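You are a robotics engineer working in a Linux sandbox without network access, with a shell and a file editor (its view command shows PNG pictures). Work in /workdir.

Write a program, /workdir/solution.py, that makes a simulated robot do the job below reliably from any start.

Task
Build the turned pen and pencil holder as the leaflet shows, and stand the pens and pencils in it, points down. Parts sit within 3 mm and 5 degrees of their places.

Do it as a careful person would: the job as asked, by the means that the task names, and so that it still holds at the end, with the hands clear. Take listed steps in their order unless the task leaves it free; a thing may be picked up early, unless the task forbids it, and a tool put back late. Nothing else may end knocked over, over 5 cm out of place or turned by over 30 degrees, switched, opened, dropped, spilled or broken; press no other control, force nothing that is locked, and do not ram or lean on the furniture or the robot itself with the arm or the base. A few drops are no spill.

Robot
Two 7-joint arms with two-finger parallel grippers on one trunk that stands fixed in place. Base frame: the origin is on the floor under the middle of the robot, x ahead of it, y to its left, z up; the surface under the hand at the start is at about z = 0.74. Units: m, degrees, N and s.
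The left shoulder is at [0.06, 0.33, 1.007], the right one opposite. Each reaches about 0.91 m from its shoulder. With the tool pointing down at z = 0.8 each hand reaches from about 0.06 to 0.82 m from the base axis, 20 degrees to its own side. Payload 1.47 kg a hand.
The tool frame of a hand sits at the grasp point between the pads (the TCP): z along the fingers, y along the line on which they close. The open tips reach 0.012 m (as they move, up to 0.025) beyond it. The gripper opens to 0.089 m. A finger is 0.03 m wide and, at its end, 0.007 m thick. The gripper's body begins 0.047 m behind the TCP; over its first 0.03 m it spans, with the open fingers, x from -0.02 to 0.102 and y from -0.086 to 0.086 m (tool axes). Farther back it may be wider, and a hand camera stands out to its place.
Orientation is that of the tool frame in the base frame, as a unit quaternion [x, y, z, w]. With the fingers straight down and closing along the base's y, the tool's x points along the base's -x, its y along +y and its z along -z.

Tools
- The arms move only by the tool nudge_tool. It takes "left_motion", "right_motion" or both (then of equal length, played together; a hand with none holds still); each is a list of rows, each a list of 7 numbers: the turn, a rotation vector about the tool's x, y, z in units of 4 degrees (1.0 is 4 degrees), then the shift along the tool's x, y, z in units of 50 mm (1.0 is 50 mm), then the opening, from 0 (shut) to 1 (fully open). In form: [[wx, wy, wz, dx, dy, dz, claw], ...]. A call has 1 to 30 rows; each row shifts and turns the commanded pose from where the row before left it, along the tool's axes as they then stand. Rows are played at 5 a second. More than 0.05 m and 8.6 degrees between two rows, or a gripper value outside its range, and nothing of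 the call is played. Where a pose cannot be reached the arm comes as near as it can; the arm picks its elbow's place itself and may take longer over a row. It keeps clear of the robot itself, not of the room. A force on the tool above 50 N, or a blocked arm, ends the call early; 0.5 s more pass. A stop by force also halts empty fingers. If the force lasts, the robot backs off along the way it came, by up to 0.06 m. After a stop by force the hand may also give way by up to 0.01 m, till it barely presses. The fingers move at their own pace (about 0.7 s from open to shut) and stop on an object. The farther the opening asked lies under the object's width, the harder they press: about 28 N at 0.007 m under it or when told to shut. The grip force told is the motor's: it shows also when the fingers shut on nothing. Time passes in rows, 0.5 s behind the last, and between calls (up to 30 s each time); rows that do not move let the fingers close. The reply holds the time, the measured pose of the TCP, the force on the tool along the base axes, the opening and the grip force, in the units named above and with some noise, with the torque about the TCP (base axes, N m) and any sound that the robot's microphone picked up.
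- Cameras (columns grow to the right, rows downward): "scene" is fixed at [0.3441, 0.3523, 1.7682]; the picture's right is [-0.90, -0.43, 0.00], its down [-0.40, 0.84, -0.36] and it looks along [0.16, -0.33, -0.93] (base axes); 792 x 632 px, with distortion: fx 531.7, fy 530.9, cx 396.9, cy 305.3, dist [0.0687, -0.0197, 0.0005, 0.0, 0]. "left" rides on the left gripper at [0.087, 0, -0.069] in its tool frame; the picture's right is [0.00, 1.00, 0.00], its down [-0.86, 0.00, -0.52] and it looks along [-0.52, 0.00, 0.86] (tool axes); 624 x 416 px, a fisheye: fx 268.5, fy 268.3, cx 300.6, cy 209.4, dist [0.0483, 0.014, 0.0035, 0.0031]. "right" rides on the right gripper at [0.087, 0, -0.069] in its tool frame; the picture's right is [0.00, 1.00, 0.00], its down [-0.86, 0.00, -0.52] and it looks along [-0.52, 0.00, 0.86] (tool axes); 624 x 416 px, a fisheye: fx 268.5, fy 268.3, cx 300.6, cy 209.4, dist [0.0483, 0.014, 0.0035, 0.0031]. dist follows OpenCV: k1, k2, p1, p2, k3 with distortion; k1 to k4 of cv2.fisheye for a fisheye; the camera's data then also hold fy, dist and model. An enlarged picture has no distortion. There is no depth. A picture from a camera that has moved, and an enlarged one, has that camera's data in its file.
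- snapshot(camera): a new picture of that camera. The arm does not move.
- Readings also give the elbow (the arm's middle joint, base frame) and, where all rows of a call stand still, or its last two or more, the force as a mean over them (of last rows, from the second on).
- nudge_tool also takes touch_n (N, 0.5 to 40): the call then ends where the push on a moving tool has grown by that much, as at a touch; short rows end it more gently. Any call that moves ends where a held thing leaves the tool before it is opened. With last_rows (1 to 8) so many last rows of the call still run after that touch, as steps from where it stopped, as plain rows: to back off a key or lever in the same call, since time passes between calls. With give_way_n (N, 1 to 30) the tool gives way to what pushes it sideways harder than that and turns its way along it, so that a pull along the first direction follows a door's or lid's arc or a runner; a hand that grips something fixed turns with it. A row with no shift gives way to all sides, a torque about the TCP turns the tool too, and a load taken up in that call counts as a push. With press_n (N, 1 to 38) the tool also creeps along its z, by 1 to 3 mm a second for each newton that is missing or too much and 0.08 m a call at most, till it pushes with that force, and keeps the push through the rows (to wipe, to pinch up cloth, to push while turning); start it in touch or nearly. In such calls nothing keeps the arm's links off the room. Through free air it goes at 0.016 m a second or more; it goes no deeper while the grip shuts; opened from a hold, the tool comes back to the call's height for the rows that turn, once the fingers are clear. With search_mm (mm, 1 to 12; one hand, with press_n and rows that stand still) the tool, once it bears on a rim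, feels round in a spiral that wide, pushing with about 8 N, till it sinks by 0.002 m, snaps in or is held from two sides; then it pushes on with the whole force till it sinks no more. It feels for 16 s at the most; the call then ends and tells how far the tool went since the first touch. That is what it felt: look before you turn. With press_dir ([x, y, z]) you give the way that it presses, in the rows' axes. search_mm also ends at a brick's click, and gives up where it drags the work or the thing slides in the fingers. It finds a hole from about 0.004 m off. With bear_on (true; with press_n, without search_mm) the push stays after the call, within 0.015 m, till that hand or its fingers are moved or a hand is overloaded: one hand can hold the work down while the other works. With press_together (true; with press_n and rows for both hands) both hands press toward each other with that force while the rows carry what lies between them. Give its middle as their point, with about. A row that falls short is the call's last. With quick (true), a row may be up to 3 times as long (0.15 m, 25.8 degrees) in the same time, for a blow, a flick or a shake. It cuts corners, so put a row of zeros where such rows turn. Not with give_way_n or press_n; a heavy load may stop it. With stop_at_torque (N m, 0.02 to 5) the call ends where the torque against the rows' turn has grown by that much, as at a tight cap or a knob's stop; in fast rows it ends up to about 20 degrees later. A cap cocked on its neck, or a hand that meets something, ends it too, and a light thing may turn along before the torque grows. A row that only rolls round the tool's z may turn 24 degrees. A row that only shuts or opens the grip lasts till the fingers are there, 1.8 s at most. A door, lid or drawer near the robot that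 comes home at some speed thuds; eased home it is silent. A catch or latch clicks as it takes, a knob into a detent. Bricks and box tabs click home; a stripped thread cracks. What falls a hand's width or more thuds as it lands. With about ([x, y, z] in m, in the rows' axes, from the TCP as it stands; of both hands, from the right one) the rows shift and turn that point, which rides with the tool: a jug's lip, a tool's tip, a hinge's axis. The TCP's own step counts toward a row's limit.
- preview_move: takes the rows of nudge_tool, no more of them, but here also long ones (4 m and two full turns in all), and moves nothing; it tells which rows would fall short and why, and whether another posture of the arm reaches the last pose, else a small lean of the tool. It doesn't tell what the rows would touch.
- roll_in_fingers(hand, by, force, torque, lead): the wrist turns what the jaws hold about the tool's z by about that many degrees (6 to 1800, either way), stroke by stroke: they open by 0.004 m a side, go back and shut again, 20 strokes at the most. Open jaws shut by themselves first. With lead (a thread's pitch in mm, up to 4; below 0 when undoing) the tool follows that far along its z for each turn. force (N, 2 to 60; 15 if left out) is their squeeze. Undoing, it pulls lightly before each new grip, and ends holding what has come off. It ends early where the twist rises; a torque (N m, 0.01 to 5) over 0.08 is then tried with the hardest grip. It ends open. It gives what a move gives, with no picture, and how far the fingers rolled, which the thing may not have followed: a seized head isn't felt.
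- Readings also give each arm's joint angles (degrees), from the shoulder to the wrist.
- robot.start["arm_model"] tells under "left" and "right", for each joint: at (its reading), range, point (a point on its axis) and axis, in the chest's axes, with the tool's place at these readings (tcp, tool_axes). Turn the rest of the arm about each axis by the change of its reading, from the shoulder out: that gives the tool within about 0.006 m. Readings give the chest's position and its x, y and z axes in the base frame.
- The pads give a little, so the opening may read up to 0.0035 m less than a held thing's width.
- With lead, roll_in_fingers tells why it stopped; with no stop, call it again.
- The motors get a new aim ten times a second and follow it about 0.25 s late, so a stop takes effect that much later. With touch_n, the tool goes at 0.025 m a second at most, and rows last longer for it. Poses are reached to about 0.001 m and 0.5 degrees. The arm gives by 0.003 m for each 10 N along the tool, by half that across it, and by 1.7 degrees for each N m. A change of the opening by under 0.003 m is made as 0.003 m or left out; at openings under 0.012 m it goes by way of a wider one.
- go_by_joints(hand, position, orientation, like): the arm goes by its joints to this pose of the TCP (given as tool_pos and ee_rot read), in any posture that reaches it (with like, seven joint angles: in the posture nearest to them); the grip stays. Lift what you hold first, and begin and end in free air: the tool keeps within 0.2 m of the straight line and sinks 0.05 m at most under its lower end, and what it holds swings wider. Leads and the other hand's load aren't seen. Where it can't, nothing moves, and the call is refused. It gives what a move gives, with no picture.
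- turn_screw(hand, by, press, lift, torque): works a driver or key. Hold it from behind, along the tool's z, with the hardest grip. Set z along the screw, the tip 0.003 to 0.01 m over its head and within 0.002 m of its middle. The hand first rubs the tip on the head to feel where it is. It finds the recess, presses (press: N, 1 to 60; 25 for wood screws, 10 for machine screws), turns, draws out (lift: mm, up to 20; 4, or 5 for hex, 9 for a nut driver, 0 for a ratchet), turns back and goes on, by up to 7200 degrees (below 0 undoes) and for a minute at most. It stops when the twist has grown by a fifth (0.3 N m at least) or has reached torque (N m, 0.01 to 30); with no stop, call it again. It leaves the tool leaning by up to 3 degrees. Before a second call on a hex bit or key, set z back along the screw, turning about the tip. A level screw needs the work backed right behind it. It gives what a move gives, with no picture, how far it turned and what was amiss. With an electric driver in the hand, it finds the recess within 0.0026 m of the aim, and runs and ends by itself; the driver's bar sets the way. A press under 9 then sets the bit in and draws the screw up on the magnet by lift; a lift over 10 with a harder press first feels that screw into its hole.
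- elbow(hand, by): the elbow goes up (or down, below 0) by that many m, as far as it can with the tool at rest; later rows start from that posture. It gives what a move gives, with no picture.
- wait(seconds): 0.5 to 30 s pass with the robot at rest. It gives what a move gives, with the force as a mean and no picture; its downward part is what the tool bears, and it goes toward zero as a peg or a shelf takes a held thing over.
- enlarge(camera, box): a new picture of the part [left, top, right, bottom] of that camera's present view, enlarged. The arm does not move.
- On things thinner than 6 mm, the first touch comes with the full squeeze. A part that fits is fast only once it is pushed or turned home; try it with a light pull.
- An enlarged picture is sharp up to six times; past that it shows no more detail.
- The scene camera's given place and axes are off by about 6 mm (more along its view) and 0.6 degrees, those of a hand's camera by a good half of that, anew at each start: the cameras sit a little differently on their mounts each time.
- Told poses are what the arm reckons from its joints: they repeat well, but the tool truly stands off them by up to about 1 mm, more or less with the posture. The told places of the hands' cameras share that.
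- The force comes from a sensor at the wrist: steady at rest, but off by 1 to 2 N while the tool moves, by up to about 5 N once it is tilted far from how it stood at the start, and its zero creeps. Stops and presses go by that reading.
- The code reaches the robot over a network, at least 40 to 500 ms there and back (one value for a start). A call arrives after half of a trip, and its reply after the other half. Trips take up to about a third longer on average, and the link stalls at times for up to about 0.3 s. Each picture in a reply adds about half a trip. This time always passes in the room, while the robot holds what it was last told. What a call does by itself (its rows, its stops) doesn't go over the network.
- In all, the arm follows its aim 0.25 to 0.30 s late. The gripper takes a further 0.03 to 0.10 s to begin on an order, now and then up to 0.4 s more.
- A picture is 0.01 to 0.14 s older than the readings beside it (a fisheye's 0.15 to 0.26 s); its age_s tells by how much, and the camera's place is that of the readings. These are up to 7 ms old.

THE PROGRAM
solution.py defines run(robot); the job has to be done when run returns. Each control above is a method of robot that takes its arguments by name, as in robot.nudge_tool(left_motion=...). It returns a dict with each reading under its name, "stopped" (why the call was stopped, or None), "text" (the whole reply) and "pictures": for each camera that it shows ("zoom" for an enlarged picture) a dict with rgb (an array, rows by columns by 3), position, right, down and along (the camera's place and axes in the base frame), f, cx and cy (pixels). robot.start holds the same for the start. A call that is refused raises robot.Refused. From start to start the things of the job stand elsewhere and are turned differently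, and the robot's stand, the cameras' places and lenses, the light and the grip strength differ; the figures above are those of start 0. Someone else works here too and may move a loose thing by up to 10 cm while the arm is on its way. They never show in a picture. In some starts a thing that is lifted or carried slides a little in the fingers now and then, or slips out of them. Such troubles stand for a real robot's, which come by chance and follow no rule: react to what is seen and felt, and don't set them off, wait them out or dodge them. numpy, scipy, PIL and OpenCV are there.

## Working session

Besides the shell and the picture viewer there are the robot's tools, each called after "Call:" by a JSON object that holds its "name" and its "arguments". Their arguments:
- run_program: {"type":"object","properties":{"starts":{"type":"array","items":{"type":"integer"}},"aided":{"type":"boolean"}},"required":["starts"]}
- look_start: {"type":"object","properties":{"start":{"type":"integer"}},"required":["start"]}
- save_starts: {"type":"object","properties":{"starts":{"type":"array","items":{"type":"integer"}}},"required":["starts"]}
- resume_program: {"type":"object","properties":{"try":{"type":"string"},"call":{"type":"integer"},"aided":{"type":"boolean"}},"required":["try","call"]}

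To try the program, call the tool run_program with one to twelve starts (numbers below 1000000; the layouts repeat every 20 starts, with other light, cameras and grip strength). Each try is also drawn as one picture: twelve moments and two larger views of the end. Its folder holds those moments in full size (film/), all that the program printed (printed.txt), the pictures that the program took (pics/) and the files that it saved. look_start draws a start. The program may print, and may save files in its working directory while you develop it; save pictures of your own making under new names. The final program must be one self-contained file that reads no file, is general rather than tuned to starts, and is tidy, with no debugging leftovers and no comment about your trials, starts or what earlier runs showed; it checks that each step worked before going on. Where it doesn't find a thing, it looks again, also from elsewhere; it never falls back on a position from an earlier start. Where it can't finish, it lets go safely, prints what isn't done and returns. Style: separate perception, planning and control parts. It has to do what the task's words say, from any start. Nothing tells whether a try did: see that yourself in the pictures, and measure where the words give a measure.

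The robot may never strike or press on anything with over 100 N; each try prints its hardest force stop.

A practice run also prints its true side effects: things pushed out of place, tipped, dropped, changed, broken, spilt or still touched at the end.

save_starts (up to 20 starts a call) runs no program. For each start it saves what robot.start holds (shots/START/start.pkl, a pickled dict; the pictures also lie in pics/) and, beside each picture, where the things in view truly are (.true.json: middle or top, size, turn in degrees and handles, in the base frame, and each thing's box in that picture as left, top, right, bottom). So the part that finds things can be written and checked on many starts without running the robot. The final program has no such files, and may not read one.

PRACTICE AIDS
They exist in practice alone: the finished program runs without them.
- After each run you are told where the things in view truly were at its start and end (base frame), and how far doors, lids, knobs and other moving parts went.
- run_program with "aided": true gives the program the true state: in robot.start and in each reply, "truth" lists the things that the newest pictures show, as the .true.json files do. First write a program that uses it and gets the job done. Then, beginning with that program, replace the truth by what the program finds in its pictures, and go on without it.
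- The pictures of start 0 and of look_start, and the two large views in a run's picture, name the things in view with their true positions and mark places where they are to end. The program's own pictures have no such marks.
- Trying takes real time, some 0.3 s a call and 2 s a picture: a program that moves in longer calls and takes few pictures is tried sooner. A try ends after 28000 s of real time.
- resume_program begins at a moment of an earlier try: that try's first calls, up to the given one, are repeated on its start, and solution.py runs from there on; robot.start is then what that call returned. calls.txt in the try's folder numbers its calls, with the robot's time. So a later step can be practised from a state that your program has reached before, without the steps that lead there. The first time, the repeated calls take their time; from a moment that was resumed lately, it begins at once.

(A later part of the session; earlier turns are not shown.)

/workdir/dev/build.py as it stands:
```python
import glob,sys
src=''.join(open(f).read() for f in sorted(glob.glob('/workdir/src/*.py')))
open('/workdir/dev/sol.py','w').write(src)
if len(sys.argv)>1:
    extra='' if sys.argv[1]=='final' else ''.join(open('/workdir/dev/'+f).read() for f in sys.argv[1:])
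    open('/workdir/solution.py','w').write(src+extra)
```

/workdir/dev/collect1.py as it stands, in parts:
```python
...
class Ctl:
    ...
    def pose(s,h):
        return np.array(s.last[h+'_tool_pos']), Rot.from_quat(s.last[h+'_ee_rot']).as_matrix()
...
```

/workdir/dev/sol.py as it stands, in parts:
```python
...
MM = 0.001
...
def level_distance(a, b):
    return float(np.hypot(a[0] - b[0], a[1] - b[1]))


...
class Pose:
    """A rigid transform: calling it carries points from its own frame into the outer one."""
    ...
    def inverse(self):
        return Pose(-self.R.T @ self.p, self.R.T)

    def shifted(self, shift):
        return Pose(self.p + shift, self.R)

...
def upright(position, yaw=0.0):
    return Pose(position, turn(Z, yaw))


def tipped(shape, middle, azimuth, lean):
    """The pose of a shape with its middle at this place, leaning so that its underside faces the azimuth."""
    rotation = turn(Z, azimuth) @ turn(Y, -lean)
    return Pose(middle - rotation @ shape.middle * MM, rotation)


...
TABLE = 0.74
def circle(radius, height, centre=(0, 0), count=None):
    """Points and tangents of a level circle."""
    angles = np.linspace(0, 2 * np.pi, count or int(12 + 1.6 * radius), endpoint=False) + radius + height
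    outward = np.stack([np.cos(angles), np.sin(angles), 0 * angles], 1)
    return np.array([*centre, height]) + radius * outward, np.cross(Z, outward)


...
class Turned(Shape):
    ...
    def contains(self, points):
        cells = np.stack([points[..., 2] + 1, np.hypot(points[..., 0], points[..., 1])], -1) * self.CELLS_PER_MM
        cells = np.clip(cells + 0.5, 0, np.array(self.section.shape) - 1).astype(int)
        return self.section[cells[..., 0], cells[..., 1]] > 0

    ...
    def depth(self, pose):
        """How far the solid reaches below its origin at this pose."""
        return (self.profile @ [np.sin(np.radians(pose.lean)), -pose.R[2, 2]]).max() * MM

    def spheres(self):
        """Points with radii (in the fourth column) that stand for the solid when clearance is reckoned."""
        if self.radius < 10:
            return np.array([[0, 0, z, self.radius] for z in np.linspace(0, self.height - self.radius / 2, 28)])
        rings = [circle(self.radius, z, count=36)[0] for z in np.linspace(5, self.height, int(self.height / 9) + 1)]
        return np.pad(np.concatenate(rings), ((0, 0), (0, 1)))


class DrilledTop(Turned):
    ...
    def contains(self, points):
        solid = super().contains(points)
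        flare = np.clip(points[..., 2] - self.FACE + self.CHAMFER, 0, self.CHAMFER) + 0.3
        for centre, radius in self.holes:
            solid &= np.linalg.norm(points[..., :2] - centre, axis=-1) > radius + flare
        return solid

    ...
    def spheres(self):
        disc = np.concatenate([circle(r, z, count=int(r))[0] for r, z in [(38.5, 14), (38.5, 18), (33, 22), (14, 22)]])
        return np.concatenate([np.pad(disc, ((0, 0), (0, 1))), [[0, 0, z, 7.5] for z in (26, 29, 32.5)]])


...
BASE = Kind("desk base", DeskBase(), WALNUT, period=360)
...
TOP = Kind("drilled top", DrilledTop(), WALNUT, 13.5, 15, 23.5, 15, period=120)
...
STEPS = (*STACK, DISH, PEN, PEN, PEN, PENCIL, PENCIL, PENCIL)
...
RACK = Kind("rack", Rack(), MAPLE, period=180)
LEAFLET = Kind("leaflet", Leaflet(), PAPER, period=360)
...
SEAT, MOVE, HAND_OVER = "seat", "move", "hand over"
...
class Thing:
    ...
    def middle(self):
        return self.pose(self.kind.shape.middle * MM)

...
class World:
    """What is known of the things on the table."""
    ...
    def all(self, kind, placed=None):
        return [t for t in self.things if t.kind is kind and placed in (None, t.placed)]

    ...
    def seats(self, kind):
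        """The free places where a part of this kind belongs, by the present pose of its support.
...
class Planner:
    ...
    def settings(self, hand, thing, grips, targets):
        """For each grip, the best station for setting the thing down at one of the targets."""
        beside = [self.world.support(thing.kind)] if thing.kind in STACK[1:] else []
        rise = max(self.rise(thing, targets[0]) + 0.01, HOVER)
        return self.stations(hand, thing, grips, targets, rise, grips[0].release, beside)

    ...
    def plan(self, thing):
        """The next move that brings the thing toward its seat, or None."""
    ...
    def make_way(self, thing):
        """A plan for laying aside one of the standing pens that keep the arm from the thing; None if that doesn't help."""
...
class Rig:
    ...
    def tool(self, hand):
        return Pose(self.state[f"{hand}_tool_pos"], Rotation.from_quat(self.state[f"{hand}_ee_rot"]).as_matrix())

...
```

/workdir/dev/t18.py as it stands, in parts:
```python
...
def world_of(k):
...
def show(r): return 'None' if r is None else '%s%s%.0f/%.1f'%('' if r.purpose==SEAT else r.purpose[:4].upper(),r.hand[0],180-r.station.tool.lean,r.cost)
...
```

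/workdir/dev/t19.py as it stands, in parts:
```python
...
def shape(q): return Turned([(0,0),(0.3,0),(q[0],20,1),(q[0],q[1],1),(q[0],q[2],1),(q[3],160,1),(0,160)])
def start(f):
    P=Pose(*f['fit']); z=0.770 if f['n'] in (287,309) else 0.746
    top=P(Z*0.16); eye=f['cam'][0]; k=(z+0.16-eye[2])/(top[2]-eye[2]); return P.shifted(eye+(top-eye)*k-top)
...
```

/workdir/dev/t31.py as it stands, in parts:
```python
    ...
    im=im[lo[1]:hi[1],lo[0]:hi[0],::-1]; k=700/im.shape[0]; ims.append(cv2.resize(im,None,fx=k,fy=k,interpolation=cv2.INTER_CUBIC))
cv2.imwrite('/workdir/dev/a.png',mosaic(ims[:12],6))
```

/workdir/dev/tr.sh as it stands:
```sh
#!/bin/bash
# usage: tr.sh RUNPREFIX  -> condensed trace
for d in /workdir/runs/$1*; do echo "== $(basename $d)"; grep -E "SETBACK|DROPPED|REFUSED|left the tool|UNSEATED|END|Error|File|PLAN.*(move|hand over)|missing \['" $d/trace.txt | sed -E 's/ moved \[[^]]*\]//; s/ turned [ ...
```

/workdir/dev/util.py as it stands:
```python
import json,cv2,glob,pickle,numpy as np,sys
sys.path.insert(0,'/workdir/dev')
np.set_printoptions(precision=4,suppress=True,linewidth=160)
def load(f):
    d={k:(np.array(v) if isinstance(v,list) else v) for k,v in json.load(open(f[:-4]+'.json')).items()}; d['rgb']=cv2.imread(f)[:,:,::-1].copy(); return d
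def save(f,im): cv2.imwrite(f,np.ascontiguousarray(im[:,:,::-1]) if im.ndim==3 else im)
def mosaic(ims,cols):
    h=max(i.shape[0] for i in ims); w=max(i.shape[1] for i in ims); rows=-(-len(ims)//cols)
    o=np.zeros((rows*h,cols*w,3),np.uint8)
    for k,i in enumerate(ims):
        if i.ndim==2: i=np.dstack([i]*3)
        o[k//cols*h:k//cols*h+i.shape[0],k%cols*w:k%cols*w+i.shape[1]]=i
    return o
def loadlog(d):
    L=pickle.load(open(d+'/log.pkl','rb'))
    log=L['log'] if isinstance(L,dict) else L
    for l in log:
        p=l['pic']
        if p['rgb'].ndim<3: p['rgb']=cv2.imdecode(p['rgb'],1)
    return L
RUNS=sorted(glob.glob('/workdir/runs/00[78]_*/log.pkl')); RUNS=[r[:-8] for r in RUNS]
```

Call:
{"name": "run_program", "arguments": {"starts": [63,65,67], "aided": true}}

```text
start 63: the program ran to its end; ended at 1474 s after 1012 calls; force stops 0; side effects: none; picture: runs/023_start63/film.png
truly, at the start (base frame, m): desk base middle [0.648, -0.031, 0.75], turned -87.0 degrees; cup foot middle [0.455, 0.025, 0.76], turned 85.0 degrees; walnut band middle [0.783, 0.353, 0.748], turned 29.0 degrees; tall maple ring middle [0.769, -0.08, 0.757], turned 89.0 degrees; red band middle [0.445, 0.34, 0.748], turned -4.0 degrees; grooved cup rim middle [0.618, 0.229, 0.751], turned -86.0 degrees; drilled top middle [0.449, -0.311, 0.76], turned 159.0 degrees; paper clip dish middle [0.574, -0.194, 0.752], turned 177.0 degrees; turned pen middle [0.584, -0.305, 0.819], turned 98.0 degrees; green pencil middle [0.622, -0.299, 0.826], turned 98.0 degrees; turned pen middle [0.662, -0.294, 0.819], turned 98.0 degrees; green pencil middle [0.702, -0.287, 0.826], turned 97.0 degrees; turned pen middle [0.741, -0.283, 0.819], turned 98.0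 degrees; green pencil middle [0.781, -0.278, 0.826], turned 98.0 degrees; star knob middle [0.565, -0.465, 0.752], turned 90.0 degrees; steel collar middle [0.565, -0.555, 0.745], turned 90.0 degrees
truly, at the end (base frame, m): desk base middle [0.648, -0.031, 0.75], turned -87.0 degrees; cup foot middle [0.647, 0.007, 0.773], turned 77.0 degrees; walnut band middle [0.647, 0.008, 0.797], turned -17.0 degrees; tall maple ring middle [0.647, 0.007, 0.817], turned 143.0 degrees; red band middle [0.646, 0.007, 0.838], turned -42.0 degrees; grooved cup rim middle [0.646, 0.007, 0.852], turned -100.0 degrees; drilled top middle [0.646, 0.007, 0.869], turned 152.0 degrees; paper clip dish middle [0.651, -0.083, 0.767], turned -108.0 degrees; turned pen middle [0.647, -0.014, 0.842], turned 152.0 degrees; green pencil middle [0.628, -0.004, 0.85], turned 16.0 degrees; turned pen middle [0.664, 0.018, 0.842], turned 132.0 degrees; green pencil middle [0.645, 0.028, 0.85], turned 135.0 degrees; turned pen middle [0.628, 0.017, 0.842], turned 121.0 degrees; green pencil middle [0.665, -0.003, 0.85], turned 135.0 degrees; star knob middle [0.565, -0.465, 0.752], turned 90.0 degrees; steel collar middle [0.565, -0.555, 0.745], turned 90.0 degrees
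Setback: the walnut band has slipped out of the fingers.
Setback: the tall maple ring has slipped out of the fingers.
Setback: the red band has slipped out of the fingers.
Setback: the red band has slipped out of the fingers.
Setback: the grooved cup rim has slipped out of the fingers.
Setback: the drilled top has slipped out of the fingers.
Setback: the paper clip dish has slipped out of the fingers.
Setback: the pen has slipped out of the fingers.
Setback: the pencil has slipped out of the fingers.
Setback: the pencil has slipped out of the fingers.
The holder is built and the pens and pencils stand in it.

start 65: the program ran to its end; ended at 966 s after 643 calls; force stops 0; side effects: none; picture: runs/023_start65/film.png
truly, at the start (base frame, m): desk base middle [0.498, -0.093, 0.75], turned -172.0 degrees; cup foot middle [0.506, 0.069, 0.76], turned 82.0 degrees; walnut band middle [0.62, 0.25, 0.748], turned -128.0 degrees; tall maple ring middle [0.677, 0.122, 0.757], turned 179.0 degrees; red band middle [0.689, -0.02, 0.748], turned 96.0 degrees; grooved cup rim middle [0.705, -0.143, 0.751], turned 78.0 degrees; drilled top middle [0.639, -0.269, 0.76], turned -96.0 degrees; paper clip dish middle [0.795, -0.43, 0.752], turned 2.0 degrees; turned pen middle [0.493, -0.365, 0.819], turned 90.0 degrees; green pencil middle [0.532, -0.364, 0.826], turned 90.0 degrees; turned pen middle [0.572, -0.364, 0.819], turned 90.0 degrees; green pencil middle [0.612, -0.363, 0.826], turned 90.0 degrees; turned pen middle [0.652, -0.365, 0.819], turned 90.0 degrees; green pencil middle [0.692, -0.365, 0.826], turned 90.0 degrees; steel collar middle [0.565, -0.655, 0.745], turned 90.0 degrees
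truly, at the end (base frame, m): desk base middle [0.498, -0.093, 0.75], turned -172.0 degrees; cup foot middle [0.536, -0.088, 0.773], turned 60.0 degrees; walnut band middle [0.536, -0.088, 0.797], turned -162.0 degrees; tall maple ring middle [0.536, -0.088, 0.817], turned -173.0 degrees; red band middle [0.536, -0.089, 0.838], turned 83.0 degrees; grooved cup rim middle [0.595, -0.204, 0.751], turned -24.0 degrees; drilled top middle [0.639, -0.27, 0.76], turned -96.0 degrees; paper clip dish middle [0.447, -0.1, 0.767], turned 30.0 degrees; turned pen middle [0.493, -0.365, 0.819], turned 90.0 degrees; green pencil middle [0.532, -0.364, 0.826], turned 90.0 degrees; turned pen middle [0.572, -0.364, 0.819], turned 90.0 degrees; green pencil middle [0.612, -0.363, 0.826], turned 90.0 degrees; turned pen middle [0.652, -0.365, 0.819], turned 90.0 degrees; green pencil middle [0.692, -0.365, 0.826], turned 90.0 degrees; star knob middle [0.565, -0.565, 0.752], turned 90.0 degrees; drying block middle [0.593, -0.364, 0.765], turned -90.0 degrees
Setback: the cup foot has slipped out of the fingers.
Setback: the tall maple ring isn't where it was expected.
Setback: the tall maple ring has slipped out of the fingers.
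Setback: the grooved cup rim has slipped out of the fingers.
Setback: the grooved cup rim can't be reached.
Setback: the grooved cup rim can't be reached.
Setback: the grooved cup rim can't be reached.
Setback: the grooved cup rim can't be reached.
Setback: the grooved cup rim can't be reached.
Setback: the grooved cup rim can't be reached.
Setback: the grooved cup rim can't be reached.
Setback: the grooved cup rim can't be reached.
Setback: the grooved cup rim can't be reached.
Not in place: grooved cup rim, drilled top, pen, pen, pen, pencil, pencil, pencil.

start 67: the program ran to its end; ended at 1253 s after 1032 calls; force stops 0; side effects: none; picture: runs/023_start67/film.png
truly, at the start (base frame, m): desk base middle [0.57, 0.1, 0.75], turned -90.0 degrees; cup foot middle [0.39, 0.217, 0.76], turned 174.0 degrees; walnut band middle [0.594, 0.448, 0.748], turned 132.0 degrees; tall maple ring middle [0.573, 0.28, 0.757], turned -152.0 degrees; red band middle [0.451, 0.39, 0.748], turned 79.0 degrees; grooved cup rim middle [0.702, 0.19, 0.751], turned -156.0 degrees; drilled top middle [0.701, -0.049, 0.76], turned -92.0 degrees; paper clip dish middle [0.345, 0.084, 0.752], turned -34.0 degrees; turned pen middle [0.553, -0.159, 0.819], turned 64.0 degrees; green pencil middle [0.588, -0.174, 0.826], turned 64.0 degrees; turned pen middle [0.624, -0.192, 0.819], turned 64.0 degrees; green pencil middle [0.661, -0.208, 0.826], turned 64.0 degrees; turned pen middle [0.696, -0.227, 0.819], turned 64.0 degrees; green pencil middle [0.732, -0.244, 0.826], turned 64.0 degrees; steel collar middle [0.515, -0.455, 0.745], turned 90.0 degrees; padauk segment middle [0.5, -0.82, 0.751], turned -1.0 degrees
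truly, at the end (base frame, m): desk base middle [0.57, 0.1, 0.75], turned -90.0 degrees; cup foot middle [0.57, 0.138, 0.773], turned 158.0 degrees; walnut band middle [0.571, 0.138, 0.797], turned 16.0 degrees; tall maple ring middle [0.57, 0.138, 0.817], turned -142.0 degrees; red band middle [0.57, 0.138, 0.838], turned 100.0 degrees; grooved cup rim middle [0.571, 0.138, 0.852], turned 23.0 degrees; drilled top middle [0.571, 0.137, 0.869], turned -89.0 degrees; paper clip dish middle [0.571, 0.048, 0.767], turned -77.0 degrees; turned pen middle [0.571, 0.116, 0.842], turned 75.0 degrees; green pencil middle [0.589, 0.127, 0.85], turned 94.0 degrees; turned pen middle [0.551, 0.148, 0.842], turned 105.0 degrees; green pencil middle [0.571, 0.159, 0.85], turned -105.0 degrees; turned pen middle [0.589, 0.148, 0.842], turned 105.0 degrees; green pencil middle [0.552, 0.127, 0.85], turned 87.0 degrees; steel collar middle [0.515, -0.455, 0.745], turned 90.0 degrees; star knob middle [0.515, -0.365, 0.752], turned 90.0 degrees
Setback: the cup foot has slipped out of the fingers.
Setback: the walnut band has slipped out of the fingers.
Setback: the red band has slipped out of the fingers.
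Setback: the grooved cup rim has slipped out of the fingers.
Setback: the paper clip dish has slipped out of the fingers.
Setback: the pen has slipped out of the fingers.
Setback: the pencil has slipped out of the fingers.
The holder is built and the pens and pencils stand in it.
```

```bash
cd /workdir && dev/tr.sh 023; grep -n "groove" runs/023_start65/trace.txt | tail -12 | cut -c1-200
```

```text
== 023_start63
#95 DROPPED walnut band [0.636, 0.09, 0.81]
#96 SETBACK the walnut band has slipped out of the fingers
#170 DROPPED tall maple ring [0.721, -0.057, 0.815]
#171 SETBACK the tall maple ring has slipped out of the fingers
#195 UNSEATED tall maple ring [76.77, -64.95, -46.3] 22.32
#256 DROPPED red band [0.565, 0.154, 0.825]
#257 SETBACK the red band has slipped out of the fingers
  #294 SLIP
#294 SETBACK the red band has slipped out of the fingers
#371 DROPPED grooved cup rim [0.616, 0.179, 0.801]
#372 SETBACK the grooved cup rim has slipped out of the fingers
#456 DROPPED drilled top [0.571, -0.105, 0.851]
#457 SETBACK the drilled top has slipped out of the fingers
#480 UNSEATED drilled top [-73.3, -114.46, -107.62] 5.72
#543 DROPPED paper clip dish [0.596, -0.157, 0.838]
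#544 SETBACK the paper clip dish has slipped out of the fingers
#621 DROPPED pen [0.633, -0.173, 0.855]
#622 SETBACK the pen has slipped out of the fingers
#640 UNSEATED pen [-12.06, -208.55, -29.36] 70.42
#718 PLAN pen hand over [0.647, -0.157, 0.765] lean 70 cost 4.33 right tilt 20 az 80 t=1054
  #804 SLIP
#804 SETBACK the pencil has slipped out of the fingers
#839 DROPPED pencil [0.641, -0.228, 0.844]
#840 SETBACK the pencil has slipped out of the fingers
#864 UNSEATED pencil [-67.24, -272.18, -25.36] 89.62
#940 PLAN pencil hand over [0.515, -0.211, 0.744] lean 90 cost 2.03 right tilt 4 az -56 t=1368
END cup  1.0/23 waln 1.4/47 tall 1.0/67 red  0.1/88 groo 0.1/102 dril 0.1/119 y-1 pape 0.3/17 t92/0 g100/0 t92/0 g100/1 t92/0 g100/1
== 023_start65
#58 DROPPED cup foot [0.49, -0.066, 0.795]
#59 SETBACK the cup foot has slipped out of the fingers
#93 UNSEATED cup foot [-40.65, 36.66, 7.9] 0.06
#159 SETBACK the tall maple ring isn't where it was expected
#207 DROPPED tall maple ring [0.508, -0.024, 0.822]
#208 SETBACK the tall maple ring has slipped out of the fingers
#235 UNSEATED tall maple ring [-9.29, 73.13, -45.88] 21.75
#335 DROPPED grooved cup rim [0.532, -0.118, 0.866]
#336 SETBACK the grooved cup rim has slipped out of the fingers
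#359 SETBACK the grooved cup rim can't be reached
#386 SETBACK the grooved cup rim can't be reached
#413 SETBACK the grooved cup rim can't be reached
#439 SETBACK the grooved cup rim can't be reached
#465 SETBACK the grooved cup rim can't be reached
#490 SETBACK the grooved cup rim can't be reached
#515 SETBACK the grooved cup rim can't be reached
#542 SETBACK the grooved cup rim can't be reached
#567 SETBACK the grooved cup rim can't be reached
END cup  0.5/23 waln 0.5/47 tall 0.5/67 red  1.3/88 groo 130.6/1 t180 dril 209.6/10 y-44 pape 0.5/17 t69/1 g76/1 t69/1 g76/1 t69/1 g76/1
== 023_start67
#59 DROPPED cup foot [0.458, 0.15, 0.795]
#60 SETBACK the cup foot has slipped out of the fingers
#142 DROPPED walnut band [0.579, 0.33, 0.795]
#143 SETBACK the walnut band has slipped out of the fingers
#172 UNSEATED walnut band [6.71, 182.25, -25.32] 43.6
#172 PLAN walnut band move [0.578, 0.325, 0.77] lean 44 cost 3.67 left tilt 29 az 84 t=177
#317 DROPPED red band [0.456, 0.382, 0.795]
#318 SETBACK the red band has slipped out of the fingers
#402 DROPPED grooved cup rim [0.602, 0.167, 0.867]
#403 SETBACK the grooved cup rim has slipped out of the fingers
#425 PLAN grooved cup rim move [0.665, 0.233, 0.752] lean 180 cost 1.34 left tilt 60 az -40 t=472
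#593 DROPPED paper clip dish [0.348, 0.083, 0.795]
#594 SETBACK the paper clip dish has slipped out of the fingers
#710 DROPPED pen [0.605, 0.033, 0.901]
#711 SETBACK the pen has slipped out of the fingers
#730 UNSEATED pen [82.62, -153.11, -10.09] 94.39
#772 PLAN pen hand over [0.686, 0.065, 0.755] lean 94 cost 4.31 right tilt 16 az 79 t=914
#897 DROPPED pencil [0.636, -0.085, 0.862]
#898 SETBACK the pencil has slipped out of the fingers
#918 UNSEATED pencil [170.7, -216.41, -27.04] 88.43
#958 PLAN pencil hand over [0.715, -0.01, 0.746] lean 88 cost 4.57 right tilt 4 az -84 t=1157
END cup  0.0/23 waln 1.0/47 tall 0.0/67 red  0.0/88 groo 1.0/102 dril 1.4/119 y1 pape 1.0/17 t92/1 g100/0 t92/0 g100/1 t92/1 g100/1
296:#439 SETBACK the grooved cup rim can't be reached
310:  #463 recognise grooved cup rim q 0.53 n 283 moved [-1.09, -2.61, 21.98] lean 180.0 turned 180.0 TRUTH d=[-1.1, -1.1, -0.5] tilt 180 
314:#465 SETBACK the grooved cup rim can't be reached
328:  #488 recognise grooved cup rim q 0.53 n 283 moved [-1.03, -2.25, 22.37] lean 180.0 turned 180.0 TRUTH d=[-1.0, -0.8, -0.1] tilt 180 
332:#490 SETBACK the grooved cup rim can't be reached
346:  #513 recognise grooved cup rim q 0.53 n 282 moved [-1.01, -2.13, 22.51] lean 180.0 turned 180.0 TRUTH d=[-1.0, -0.6, 0.0] tilt 180 
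350:#515 SETBACK the grooved cup rim can't be reached
366:  #540 recognise grooved cup rim q 0.53 n 282 moved [-1.14, -0.44, 22.52] lean 180.0 turned 180.0 TRUTH d=[-1.1, -1.4, 0.0] tilt 180 
370:#542 SETBACK the grooved cup rim can't be reached
384:  #565 recognise grooved cup rim q 0.53 n 283 moved [-0.51, -2.08, 22.54] lean 180.0 turned 180.0 TRUTH d=[-0.5, -0.6, 0.0] tilt 180 
388:#567 SETBACK the grooved cup rim can't be reached
402:  #590 recognise grooved cup rim q 0.53 n 283 moved [-0.77, -2.55, 22.49] lean 180.0 turned 180.0 TRUTH d=[-0.8, -1.0, -0.0] tilt 180 
```

View /workdir/runs/023_start65/film.png

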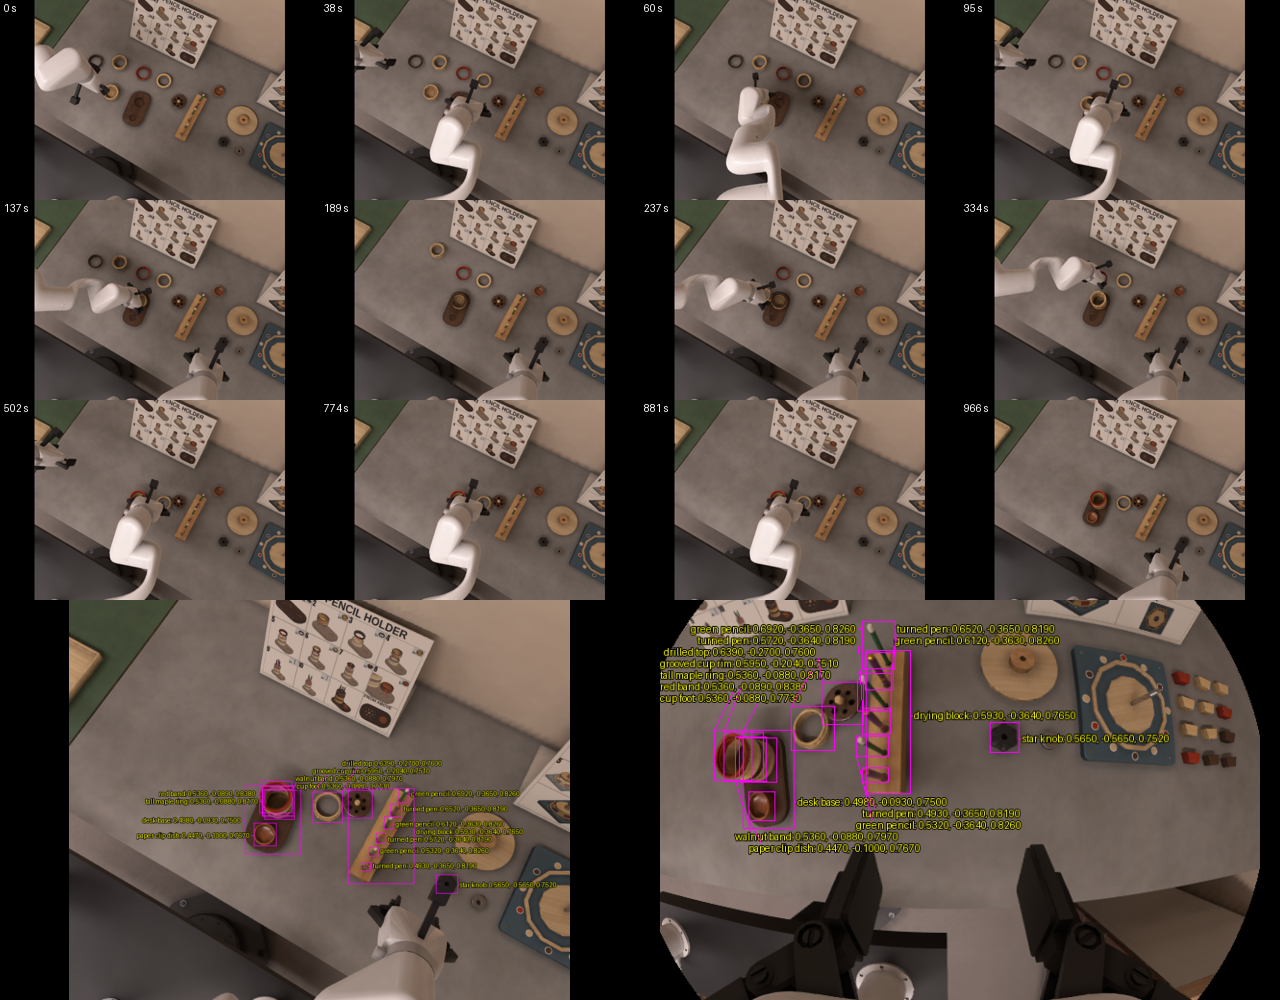

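```bash
cd /workdir && cat dev/t24.py; cat dev/t28.py; ls shots | head -30; cat dev/t30.py | head -40
```

```text
from t18 import *
rng=np.random.default_rng(int(sys.argv[1]))
for k in map(int,sys.argv[2:]):
    s=pickle.load(open(f'shots/{k}/start.pkl','rb')); out=[]; t0=time.time()
    for trial in range(6):
        w=world_of(k); P=Planner(s,w)
        for kind in STEPS[:7]:
            th=w.one(kind); th.pose,th.placed=w.seats(kind)[0],True
        n=[2,5,5,5,4,0][trial]
        for kind in STEPS[7:7+n]:
            th=min(w.all(kind,False),key=lambda t:t.pose.p[0]); S=w.seats(kind); th.pose,th.placed=S[rng.integers(len(S))],True
        kind=STEPS[7+n]; th=min(w.all(kind,False),key=lambda t:t.pose.p[0]); o=th.pose.p.copy()
        for _ in range(200):
            mid=o+(w.one(TOP).pose.p-o)*rng.random()+rng.normal(size=3)*.06; mid[2]=TABLE+kind.shape.radius*MM
            th.pose=tipped(kind.shape,mid,rng.uniform(0,360),90); pts=th.pose(kind.shape.spheres()[:,:3]*MM)
            if np.linalg.norm(pts[:,None,:2]-w.spheres(th)[:,:2],axis=2).min()>.008: break
        o=''
        for _ in range(3):
            r=P.plan(th); o+=show(r)
            if r is None: break
            tool=P.offering(r.hand,th,r.grip) if r.purpose==HAND_OVER else P.settings(r.hand,th,[r.grip],r.targets)[0].tool; th.pose=tool@r.grip.pose
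            if r.purpose==HAND_OVER: o+='(%.2f,%.0f)>'%(tool.p[2],tool.R[2,0]*100)+show(P.take_over(th,r.hand,tool)); break
            o+='>'
        out.append(o)
    print(k,*out,'%.0fs'%(time.time()-t0),flush=True)
# offline: coarse fallen search + fine fit on recorded close views
from refit import *
import time
for run in sys.argv[1:]:
  Ts=tables(run); F=records(run); seen=set()
  for t in Ts[1:]:
    tm=None
    for kind in dict.fromkeys(STEPS):
        for x in true_of(t,kind):
            flat=abs(x['foot_top_z'][0]-TABLE)<.002 and x['tilt']<2
            seated=any(n==kind.name and pl and level_distance(p,x['centre'])<.012 for n,p,R,pl in t['things'])
            key=(kind.name,tuple(np.round(x['centre'],2)),len(t['views']))
            if flat or seated or (kind.slender and x['tilt']<8) or key in seen: continue
            seen.add(key); tm=tm or TableMap([view_of(v) for v in t['views']])
            solids=[(KINDS[n].shape,Pose(p,R)) for n,p,R,pl in t['things']]
            for k in dict.fromkeys(STEPS):
                solids+=[(k.shape,upright([*y['centre'][:2],y['foot_top_z'][0]])) for y in true_of(t,k) if y is not x and y['tilt']<8]
            t0=time.time(); s,poses=tm.search_fallen(kind,solids,np.array(x['centre'])+[.05,.05,0]); t1=time.time()
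            err=lambda p:np.round((p(kind.shape.middle*MM)-x['centre'])/MM).astype(int).tolist()
            print(run,t['n'],len(t['views']),kind.name,'tilt',x['tilt'],'score %.2f'%s,err(poses[0]),[int(p.lean) for p in poses],'%.1fs'%(t1-t0))
            for f in F:
                if t['n']<f['n']<t['n']+25 and f['name']==kind.name and level_distance(Pose(*f['start'])(kind.shape.middle*MM),x['centre'])<.025:
                    t0=time.time(); fit=recognise_fallen([view_of(f)],kind,poses); print('     fit',f['n'],'q %.2f'%fit.quality,err(fit.pose),'lean %.0f'%fit.pose.lean,'%.0fs'%(time.time()-t0))
0
1
10
11
12
13
14
15
16
17
18
19
2
3
4
5
6
7
8
9
# in-hand fits of pens: stability and sensitivity
from refit import *
import sol,time
def groups(runs):
    for run in runs:
        g=[]
        for f in records(run):
            if f['tag']=='locate' and f['name'] in('pen','pencil') and f['cam'][0][2]<.3:
                if g and f['n']==g[-1]['n']: continue
                if g and (f['n']-g[-1]['n']>20 or len(g)==3): yield run,g; g=[]
                g.append(f)
        if g: yield run,g
def centred(p): return Pose(p.p*(1,0,1),p.R).aimed(unit(p.R[:,2]*(1,0,1)))
def err(a,b,shape):
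    ax=b.R[:,2]; side=np.cross(Y,ax); top=Z*shape.height*MM
    return np.array([(a.p-b.p)@side,(a.p-b.p)@Y,(a(top)-b(top))@side,(a(top)-b(top))@ax])/MM
def fit_load(view,kind,pose,m=0.05):
    pivot=pose.inverse()(Z*.01); fit=None; qs=[]
    for s,t in ((0.7,0.3),(4,3),(12,12)):
        again=locate([view],kind.shape,pose,(s,0.7,s),(0.3,t,0.3),pivot); qs.append(again.quality)
        fit=again if fit is None or again.quality>fit.quality+m else fit
    return fit,qs
if __name__=='__main__':
  data=[]
  for run,g in groups(sys.argv[1:]):
    ref=centred(Pose(*g[0]['start']))
    if abs(ref.R[2,2])<.8 or len(g)<3: continue
    data+=[(run,f['n'],KINDS[f['name']],view_of(f),ref) for f in g[::2]]
  for sol.SIDE,sol.GROW in ((3,0),(3,.6),(9,.6),(14,.6),(9,1.0)):
    E=[];Q=[];S=[]; rng=np.random.default_rng(0)
    for run,n,kind,v,ref in data:
        fit,qs=fit_load(v,kind,ref); E.append(err(fit.pose,ref,kind.shape)); Q.append(qs)
        d=Pose(Z*.01)@Pose(np.array([rng.uniform(-2,2),0,rng.uniform(-8,8)])*MM,turn(Y,rng.uniform(-4,4)))@Pose(-Z*.01)
        S.append(err(fit_load(v,kind,d@ref)[0].pose,ref,kind.shape))
    E,Q,S=map(np.array,(E,Q,S))
    for k in (PEN,PENCIL):
        m=np.array([d[2] is k for d in data])
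        print(sol.SIDE,sol.GROW,k.name,m.sum(),'q',Q[m].mean(0).round(2),Q[m,0].min().round(2),'gain max %.2f'%(Q[m,1:].max(1)-Q[m,0]).max(),'stable',E[m].mean(0).round(1),np.abs(E[m]).max(0).round(1),'slid',S[m].mean(0).round(1),np.percentile(np.abs(S[m]),90,axis=0).round(1),np.abs(S[m]).max(0).round(1),flush=True)
```

```bash
cd /workdir && cat dev/t18.py; cat dev/refit.py; python3 -c "
import json;d=json.load(open('shots/5/pics/'+sorted(__import__('os').listdir('shots/5/pics'))[2])) if 0 else 0
import os;print(os.listdir('shots/5/pics'))"
```

```text
from util import *
from sol import *
import time
K={'desk base':BASE,'turned pen':PEN,'green pencil':PENCIL,**{k.name:k for k in STEPS}}
def world_of(k):
    T={}
    for f in glob.glob(f'shots/{k}/pics/*true.json'):
        for t in json.load(open(f))['things']: T[t['name'],tuple(t['centre'])]=t
    w=World()
    for t in T.values():
        if t['name'] in K: w.things.append(Thing(K[t['name']],upright([*t['centre'][:2],t['foot_top_z'][0]],t['yaw']),t['name']=='desk base'))
    row=np.array(sorted([t.pose.p.tolist() for t in w.things if t.kind.slender])); w.things.append(Thing(RACK,upright([*row.mean(0)[:2],TABLE],heading(row[-1]-row[0]))))
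    LF={0:(.801,.004),1:(.802,.065),2:(.857,.016),3:(.845,.031),4:(.801,-.031),5:(.855,-.045),6:(.797,.121),8:(.796,-.083),10:(.796,-.056),13:(.849,.145),14:(.85,.22),18:(.797,.021),19:(.824,.119)}
    if k in LF: w.things.append(Thing(LEAFLET,upright([*LF[k],TABLE])))
    return w
def show(r): return 'None' if r is None else '%s%s%.0f/%.1f'%('' if r.purpose==SEAT else r.purpose[:4].upper(),r.hand[0],180-r.station.tool.lean,r.cost)
if __name__=='__main__':
  for k in map(int,sys.argv[1:]):
    s=pickle.load(open(f'shots/{k}/start.pkl','rb')); w=world_of(k); P=Planner(s,w); out=[]; t0=time.time()
    for kind in STEPS:
        th=min(w.all(kind,False),key=lambda t:t.pose.p[0])
        for _ in range(8):
            r=P.plan(th) or P.make_way(th); out.append('%s:'%(r.thing if r else th).kind.name[:4]+show(r))
            if r is None: break
            st=P.settings(r.hand,r.thing,[r.grip],r.targets)[0]; r.thing.pose=st.tool@r.grip.pose
            if r.purpose==HAND_OVER:
                r=P.take_over(th,r.hand,st.tool); out[-1]+='>'+show(r); th.pose=P.settings(r.hand,th,[r.grip],r.targets)[0].tool@r.grip.pose
            if r.purpose==SEAT:
                seat=w.nearest_seat(kind,th.pose)
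                if kind.slender: out[-1]+='+%.0f'%((th.pose.p[2]-seat.p[2])/MM)
                th.pose,th.placed=seat,True; break
    print(k,*out,'%.0fs'%(time.time()-t0),flush=True)
import sys,glob; sys.path.insert(0,'/workdir/dev')
from util import *
from sol import *
KINDS={k.name:k for k in (BASE,*STEPS,RACK,LEAFLET)}
def records(run):
    d=glob.glob('/workdir/runs/%s*'%run)[0]; out=[]
    calls=[int(l.split()[0]) for l in open(d+'/calls.txt') if l.split()[-1] in('enlarge','snapshot')]
    files=[x for x in sorted(glob.glob(d+'/pics/*.png'),key=lambda x:int(x.split('/')[-1].split('_')[0])) if '/000_' not in x]
    assert len(calls)==len(files),(len(calls),len(files))
    M=dict(zip(calls,files))
    for f in pickle.load(open(d+'/fits.pkl','rb')):
        f['file']=M[f['n']]; out.append(f)
    return out
def view_of(f):
    bl=[(KINDS[n].shape if isinstance(n,str) else Gripper(n),Pose(p,R)) for n,p,R in f['blockers']]
    return View(load(f['file']),Pose(*f['cam']),bl)
def overlay(v,shape,pose,k=1):
    im=np.clip(255*(v.rgb/255)**0.75,0,255).astype(np.uint8); im=cv2.resize(im,None,fx=k,fy=k,interpolation=cv2.INTER_CUBIC)
    for u in v.project(shape.edges(pose,v.pose.p,v.blockers)[0]):
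        if np.abs(u).max()<3000: cv2.circle(im,(int(round((u[0]+.5)*k-.5)),int(round((u[1]+.5)*k-.5))),1,(0,255,255),-1)
    return im
def files_of(d):
    calls=[int(l.split()[0]) for l in open(d+'/calls.txt') if l.split()[-1] in('enlarge','snapshot')]
    files=[x for x in sorted(glob.glob(d+'/pics/*.png'),key=lambda x:int(x.split('/')[-1].split('_')[0])) if '/000_' not in x]
    assert len(calls)==len(files),(len(calls),len(files))
    return files,calls
def tables(run):
    d=glob.glob('/workdir/runs/%s'%run)[0]; files,calls=files_of(d); M=dict(zip(calls,files)); out=[]
    for t in pickle.load(open(d+'/tables.pkl','rb')):
        for v in t['views']: v['file']=M[v['n']]
        out.append(t)
    return out
TN={'pen':'turned pen','pencil':'green pencil','rack':'drying block'}
def true_of(t,kind): return [x for x in t['truth'] if x['name']==TN.get(kind.name,kind.name)]
['000_scene.png', '000_left.json', '000_left.png', '000_scene.json', '000_scene.true.json', '000_right.true.json', '000_right.png', '000_left.true.json', '000_right.json']
```

```bash
cd /workdir && cat > dev/t33.py <<'E'
# Monte Carlo of the planner: next part dropped somewhere (upright / upside down / pen lying)
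from t18 import *
rng=np.random.default_rng(int(sys.argv[1])); N=int(sys.argv[2]); bad=0; tot=0
for k in map(int,sys.argv[3:]):
    s=pickle.load(open(f'shots/{k}/start.pkl','rb')); out=[]; t0=time.time()
    for trial in range(N):
        w=world_of(k); P=Planner(s,w); n=rng.integers(0,7) if trial%3 else rng.integers(7,13)
        for kind in STEPS[:n]:
            th=min(w.all(kind,False),key=lambda t:t.pose.p[0]); S=w.seats(kind); th.pose,th.placed=S[rng.integers(len(S))],True
        kind=STEPS[n]; th=min(w.all(kind,False),key=lambda t:t.pose.p[0]); o=th.pose.p.copy(); seat=w.seats(kind)[0].p
        lean=90 if kind.slender else 180 if rng.random()<.6 and kind is not TOP else 0
        for _ in range(500):
            mid=o+(seat-o)*rng.random()+rng.normal(size=3)*.05
            th.pose=tipped(kind.shape,mid,rng.uniform(0,360),lean); th.pose=th.pose.shifted(Z*(TABLE+kind.shape.depth(th.pose)-th.pose.p[2])); pts=th.pose(kind.shape.spheres()[:,:3]*MM)
            if np.linalg.norm(pts[:,None,:2]-w.spheres(th)[:,:2],axis=2).min()>(.006 if kind.slender else .003) and not any(level_distance(t.middle,th.middle)<.07 for t in w.things if t is not th and not t.kind.slender and not kind.slender) and not any(t.kind.shape.contains(t.pose.inverse()(pts)/MM).any() for t in w.things if t is not th): break
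        o='%s%d@%.2f,%.2f:'%(kind.name[:4],lean,*th.middle[:2]); ok=False; state=[(t.kind.name,t.pose.p,t.pose.R,t.placed) for t in w.things]
        for _ in range(7):
            r=P.plan(th) or P.make_way(th); o+=('' if r is None or r.thing is th else r.thing.kind.name[:4]+'-')+show(r)+'>'
            if r is None: break
            if r.purpose!=MOVE: ok=r.thing is th; break
            t=r.thing; t.pose=P.settings(r.hand,t,[r.grip],r.targets)[0].tool@r.grip.pose
            if 60<t.pose.lean<80 and not t.kind.slender: t.pose=upright([*t.middle[:2],TABLE])
        tot+=1; bad+=not ok
        if not ok: pickle.dump((k,state,w.things.index(th)),open('/tmp/bad_%d_%d.pkl'%(k,trial),'wb'))
        if not ok or o.count('>')>2: out.append(('' if ok else 'FAIL ')+o)
    print(k,*out,'%.0fs'%(time.time()-t0),flush=True)
print(bad,'of',tot)
E
python3 dev/build.py; (python3 dev/t33.py 1 9 0 1 2 3 4 5 6 7 8 9 > dev/o1.txt 2>&1 & python3 dev/t33.py 2 9 10 11 12 13 14 15 16 17 18 19 > dev/o2.txt 2>&1; wait); cat dev/o1.txt dev/o2.txt
```

```text
Still running in the background as job /tmp/bash_jobs.1000/d114bb67f35a (pid 6319).
```

```bash
cd /workdir && cat dev/o1.txt dev/o2.txt
```

```text
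0 FAIL pape180@0.68,-0.06:None> 88s
1 64s
2 FAIL penc90@0.59,-0.05:None> FAIL waln180@0.68,0.14:None> 95s
3 25s
4 FAIL pen90@0.66,-0.21:None> 69s
5 73s
6 26s
7 17s
8 FAIL penc90@0.66,-0.34:None> FAIL pape180@0.67,-0.27:None> 136s
9 42s
6 of 90
10 55s
11 20s
12 156s
13 pen90@0.68,-0.17:penc-MOVEr55/7.9>MOVEr0/13.5>HANDr0/2.2> 30s
14 16s
15 20s
16 22s
17 FAIL penc90@0.57,-0.28:None> 43s
18 FAIL pen90@0.57,-0.21:None> 55s
19 30s
2 of 90
```

```bash
cd /workdir && cat > dev/t34.py <<'E'
from t18 import *
KINDS={k.name:k for k in (BASE,*STEPS,RACK,LEAFLET)}
def load_bad(f):
    k,state,i=pickle.load(open(f,'rb')); w=World(); w.things=[Thing(KINDS[n],Pose(p,R),pl) for n,p,R,pl in state]
    return w,Planner(pickle.load(open(f'shots/{k}/start.pkl','rb')),w),w.things[i]
if __name__=='__main__':
  ims=[]
  for f in sorted(glob.glob('/tmp/bad_*.pkl')):
    w,P,th=load_bad(f); im=np.full((400,400,3),255,np.uint8)
    for t in w.things:
        for p in t.pose(t.kind.shape.spheres()[:,:3]*MM):
            d=(p-th.middle)*900; cv2.circle(im,(int(200-d[1]),int(200-d[0])),2,(0,0,255) if t is th else (0,int(min(255,(p[2]-TABLE)*1500)),0),-1)
    cv2.putText(im,f[5:]+' %.2f %.2f'%tuple(th.middle[:2]),(5,20),0,.6,(255,0,0),2); cv2.rectangle(im,(0,0),(399,399),(0,0,0)); ims.append(im)
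  ims+=[ims[0]*0]*(-len(ims)%4); cv2.imwrite('dev/a.png',np.vstack([np.hstack(ims[i:i+4]) for i in range(0,len(ims),4)]))
E
python3 dev/t34.py
```

```text
(no output)
```

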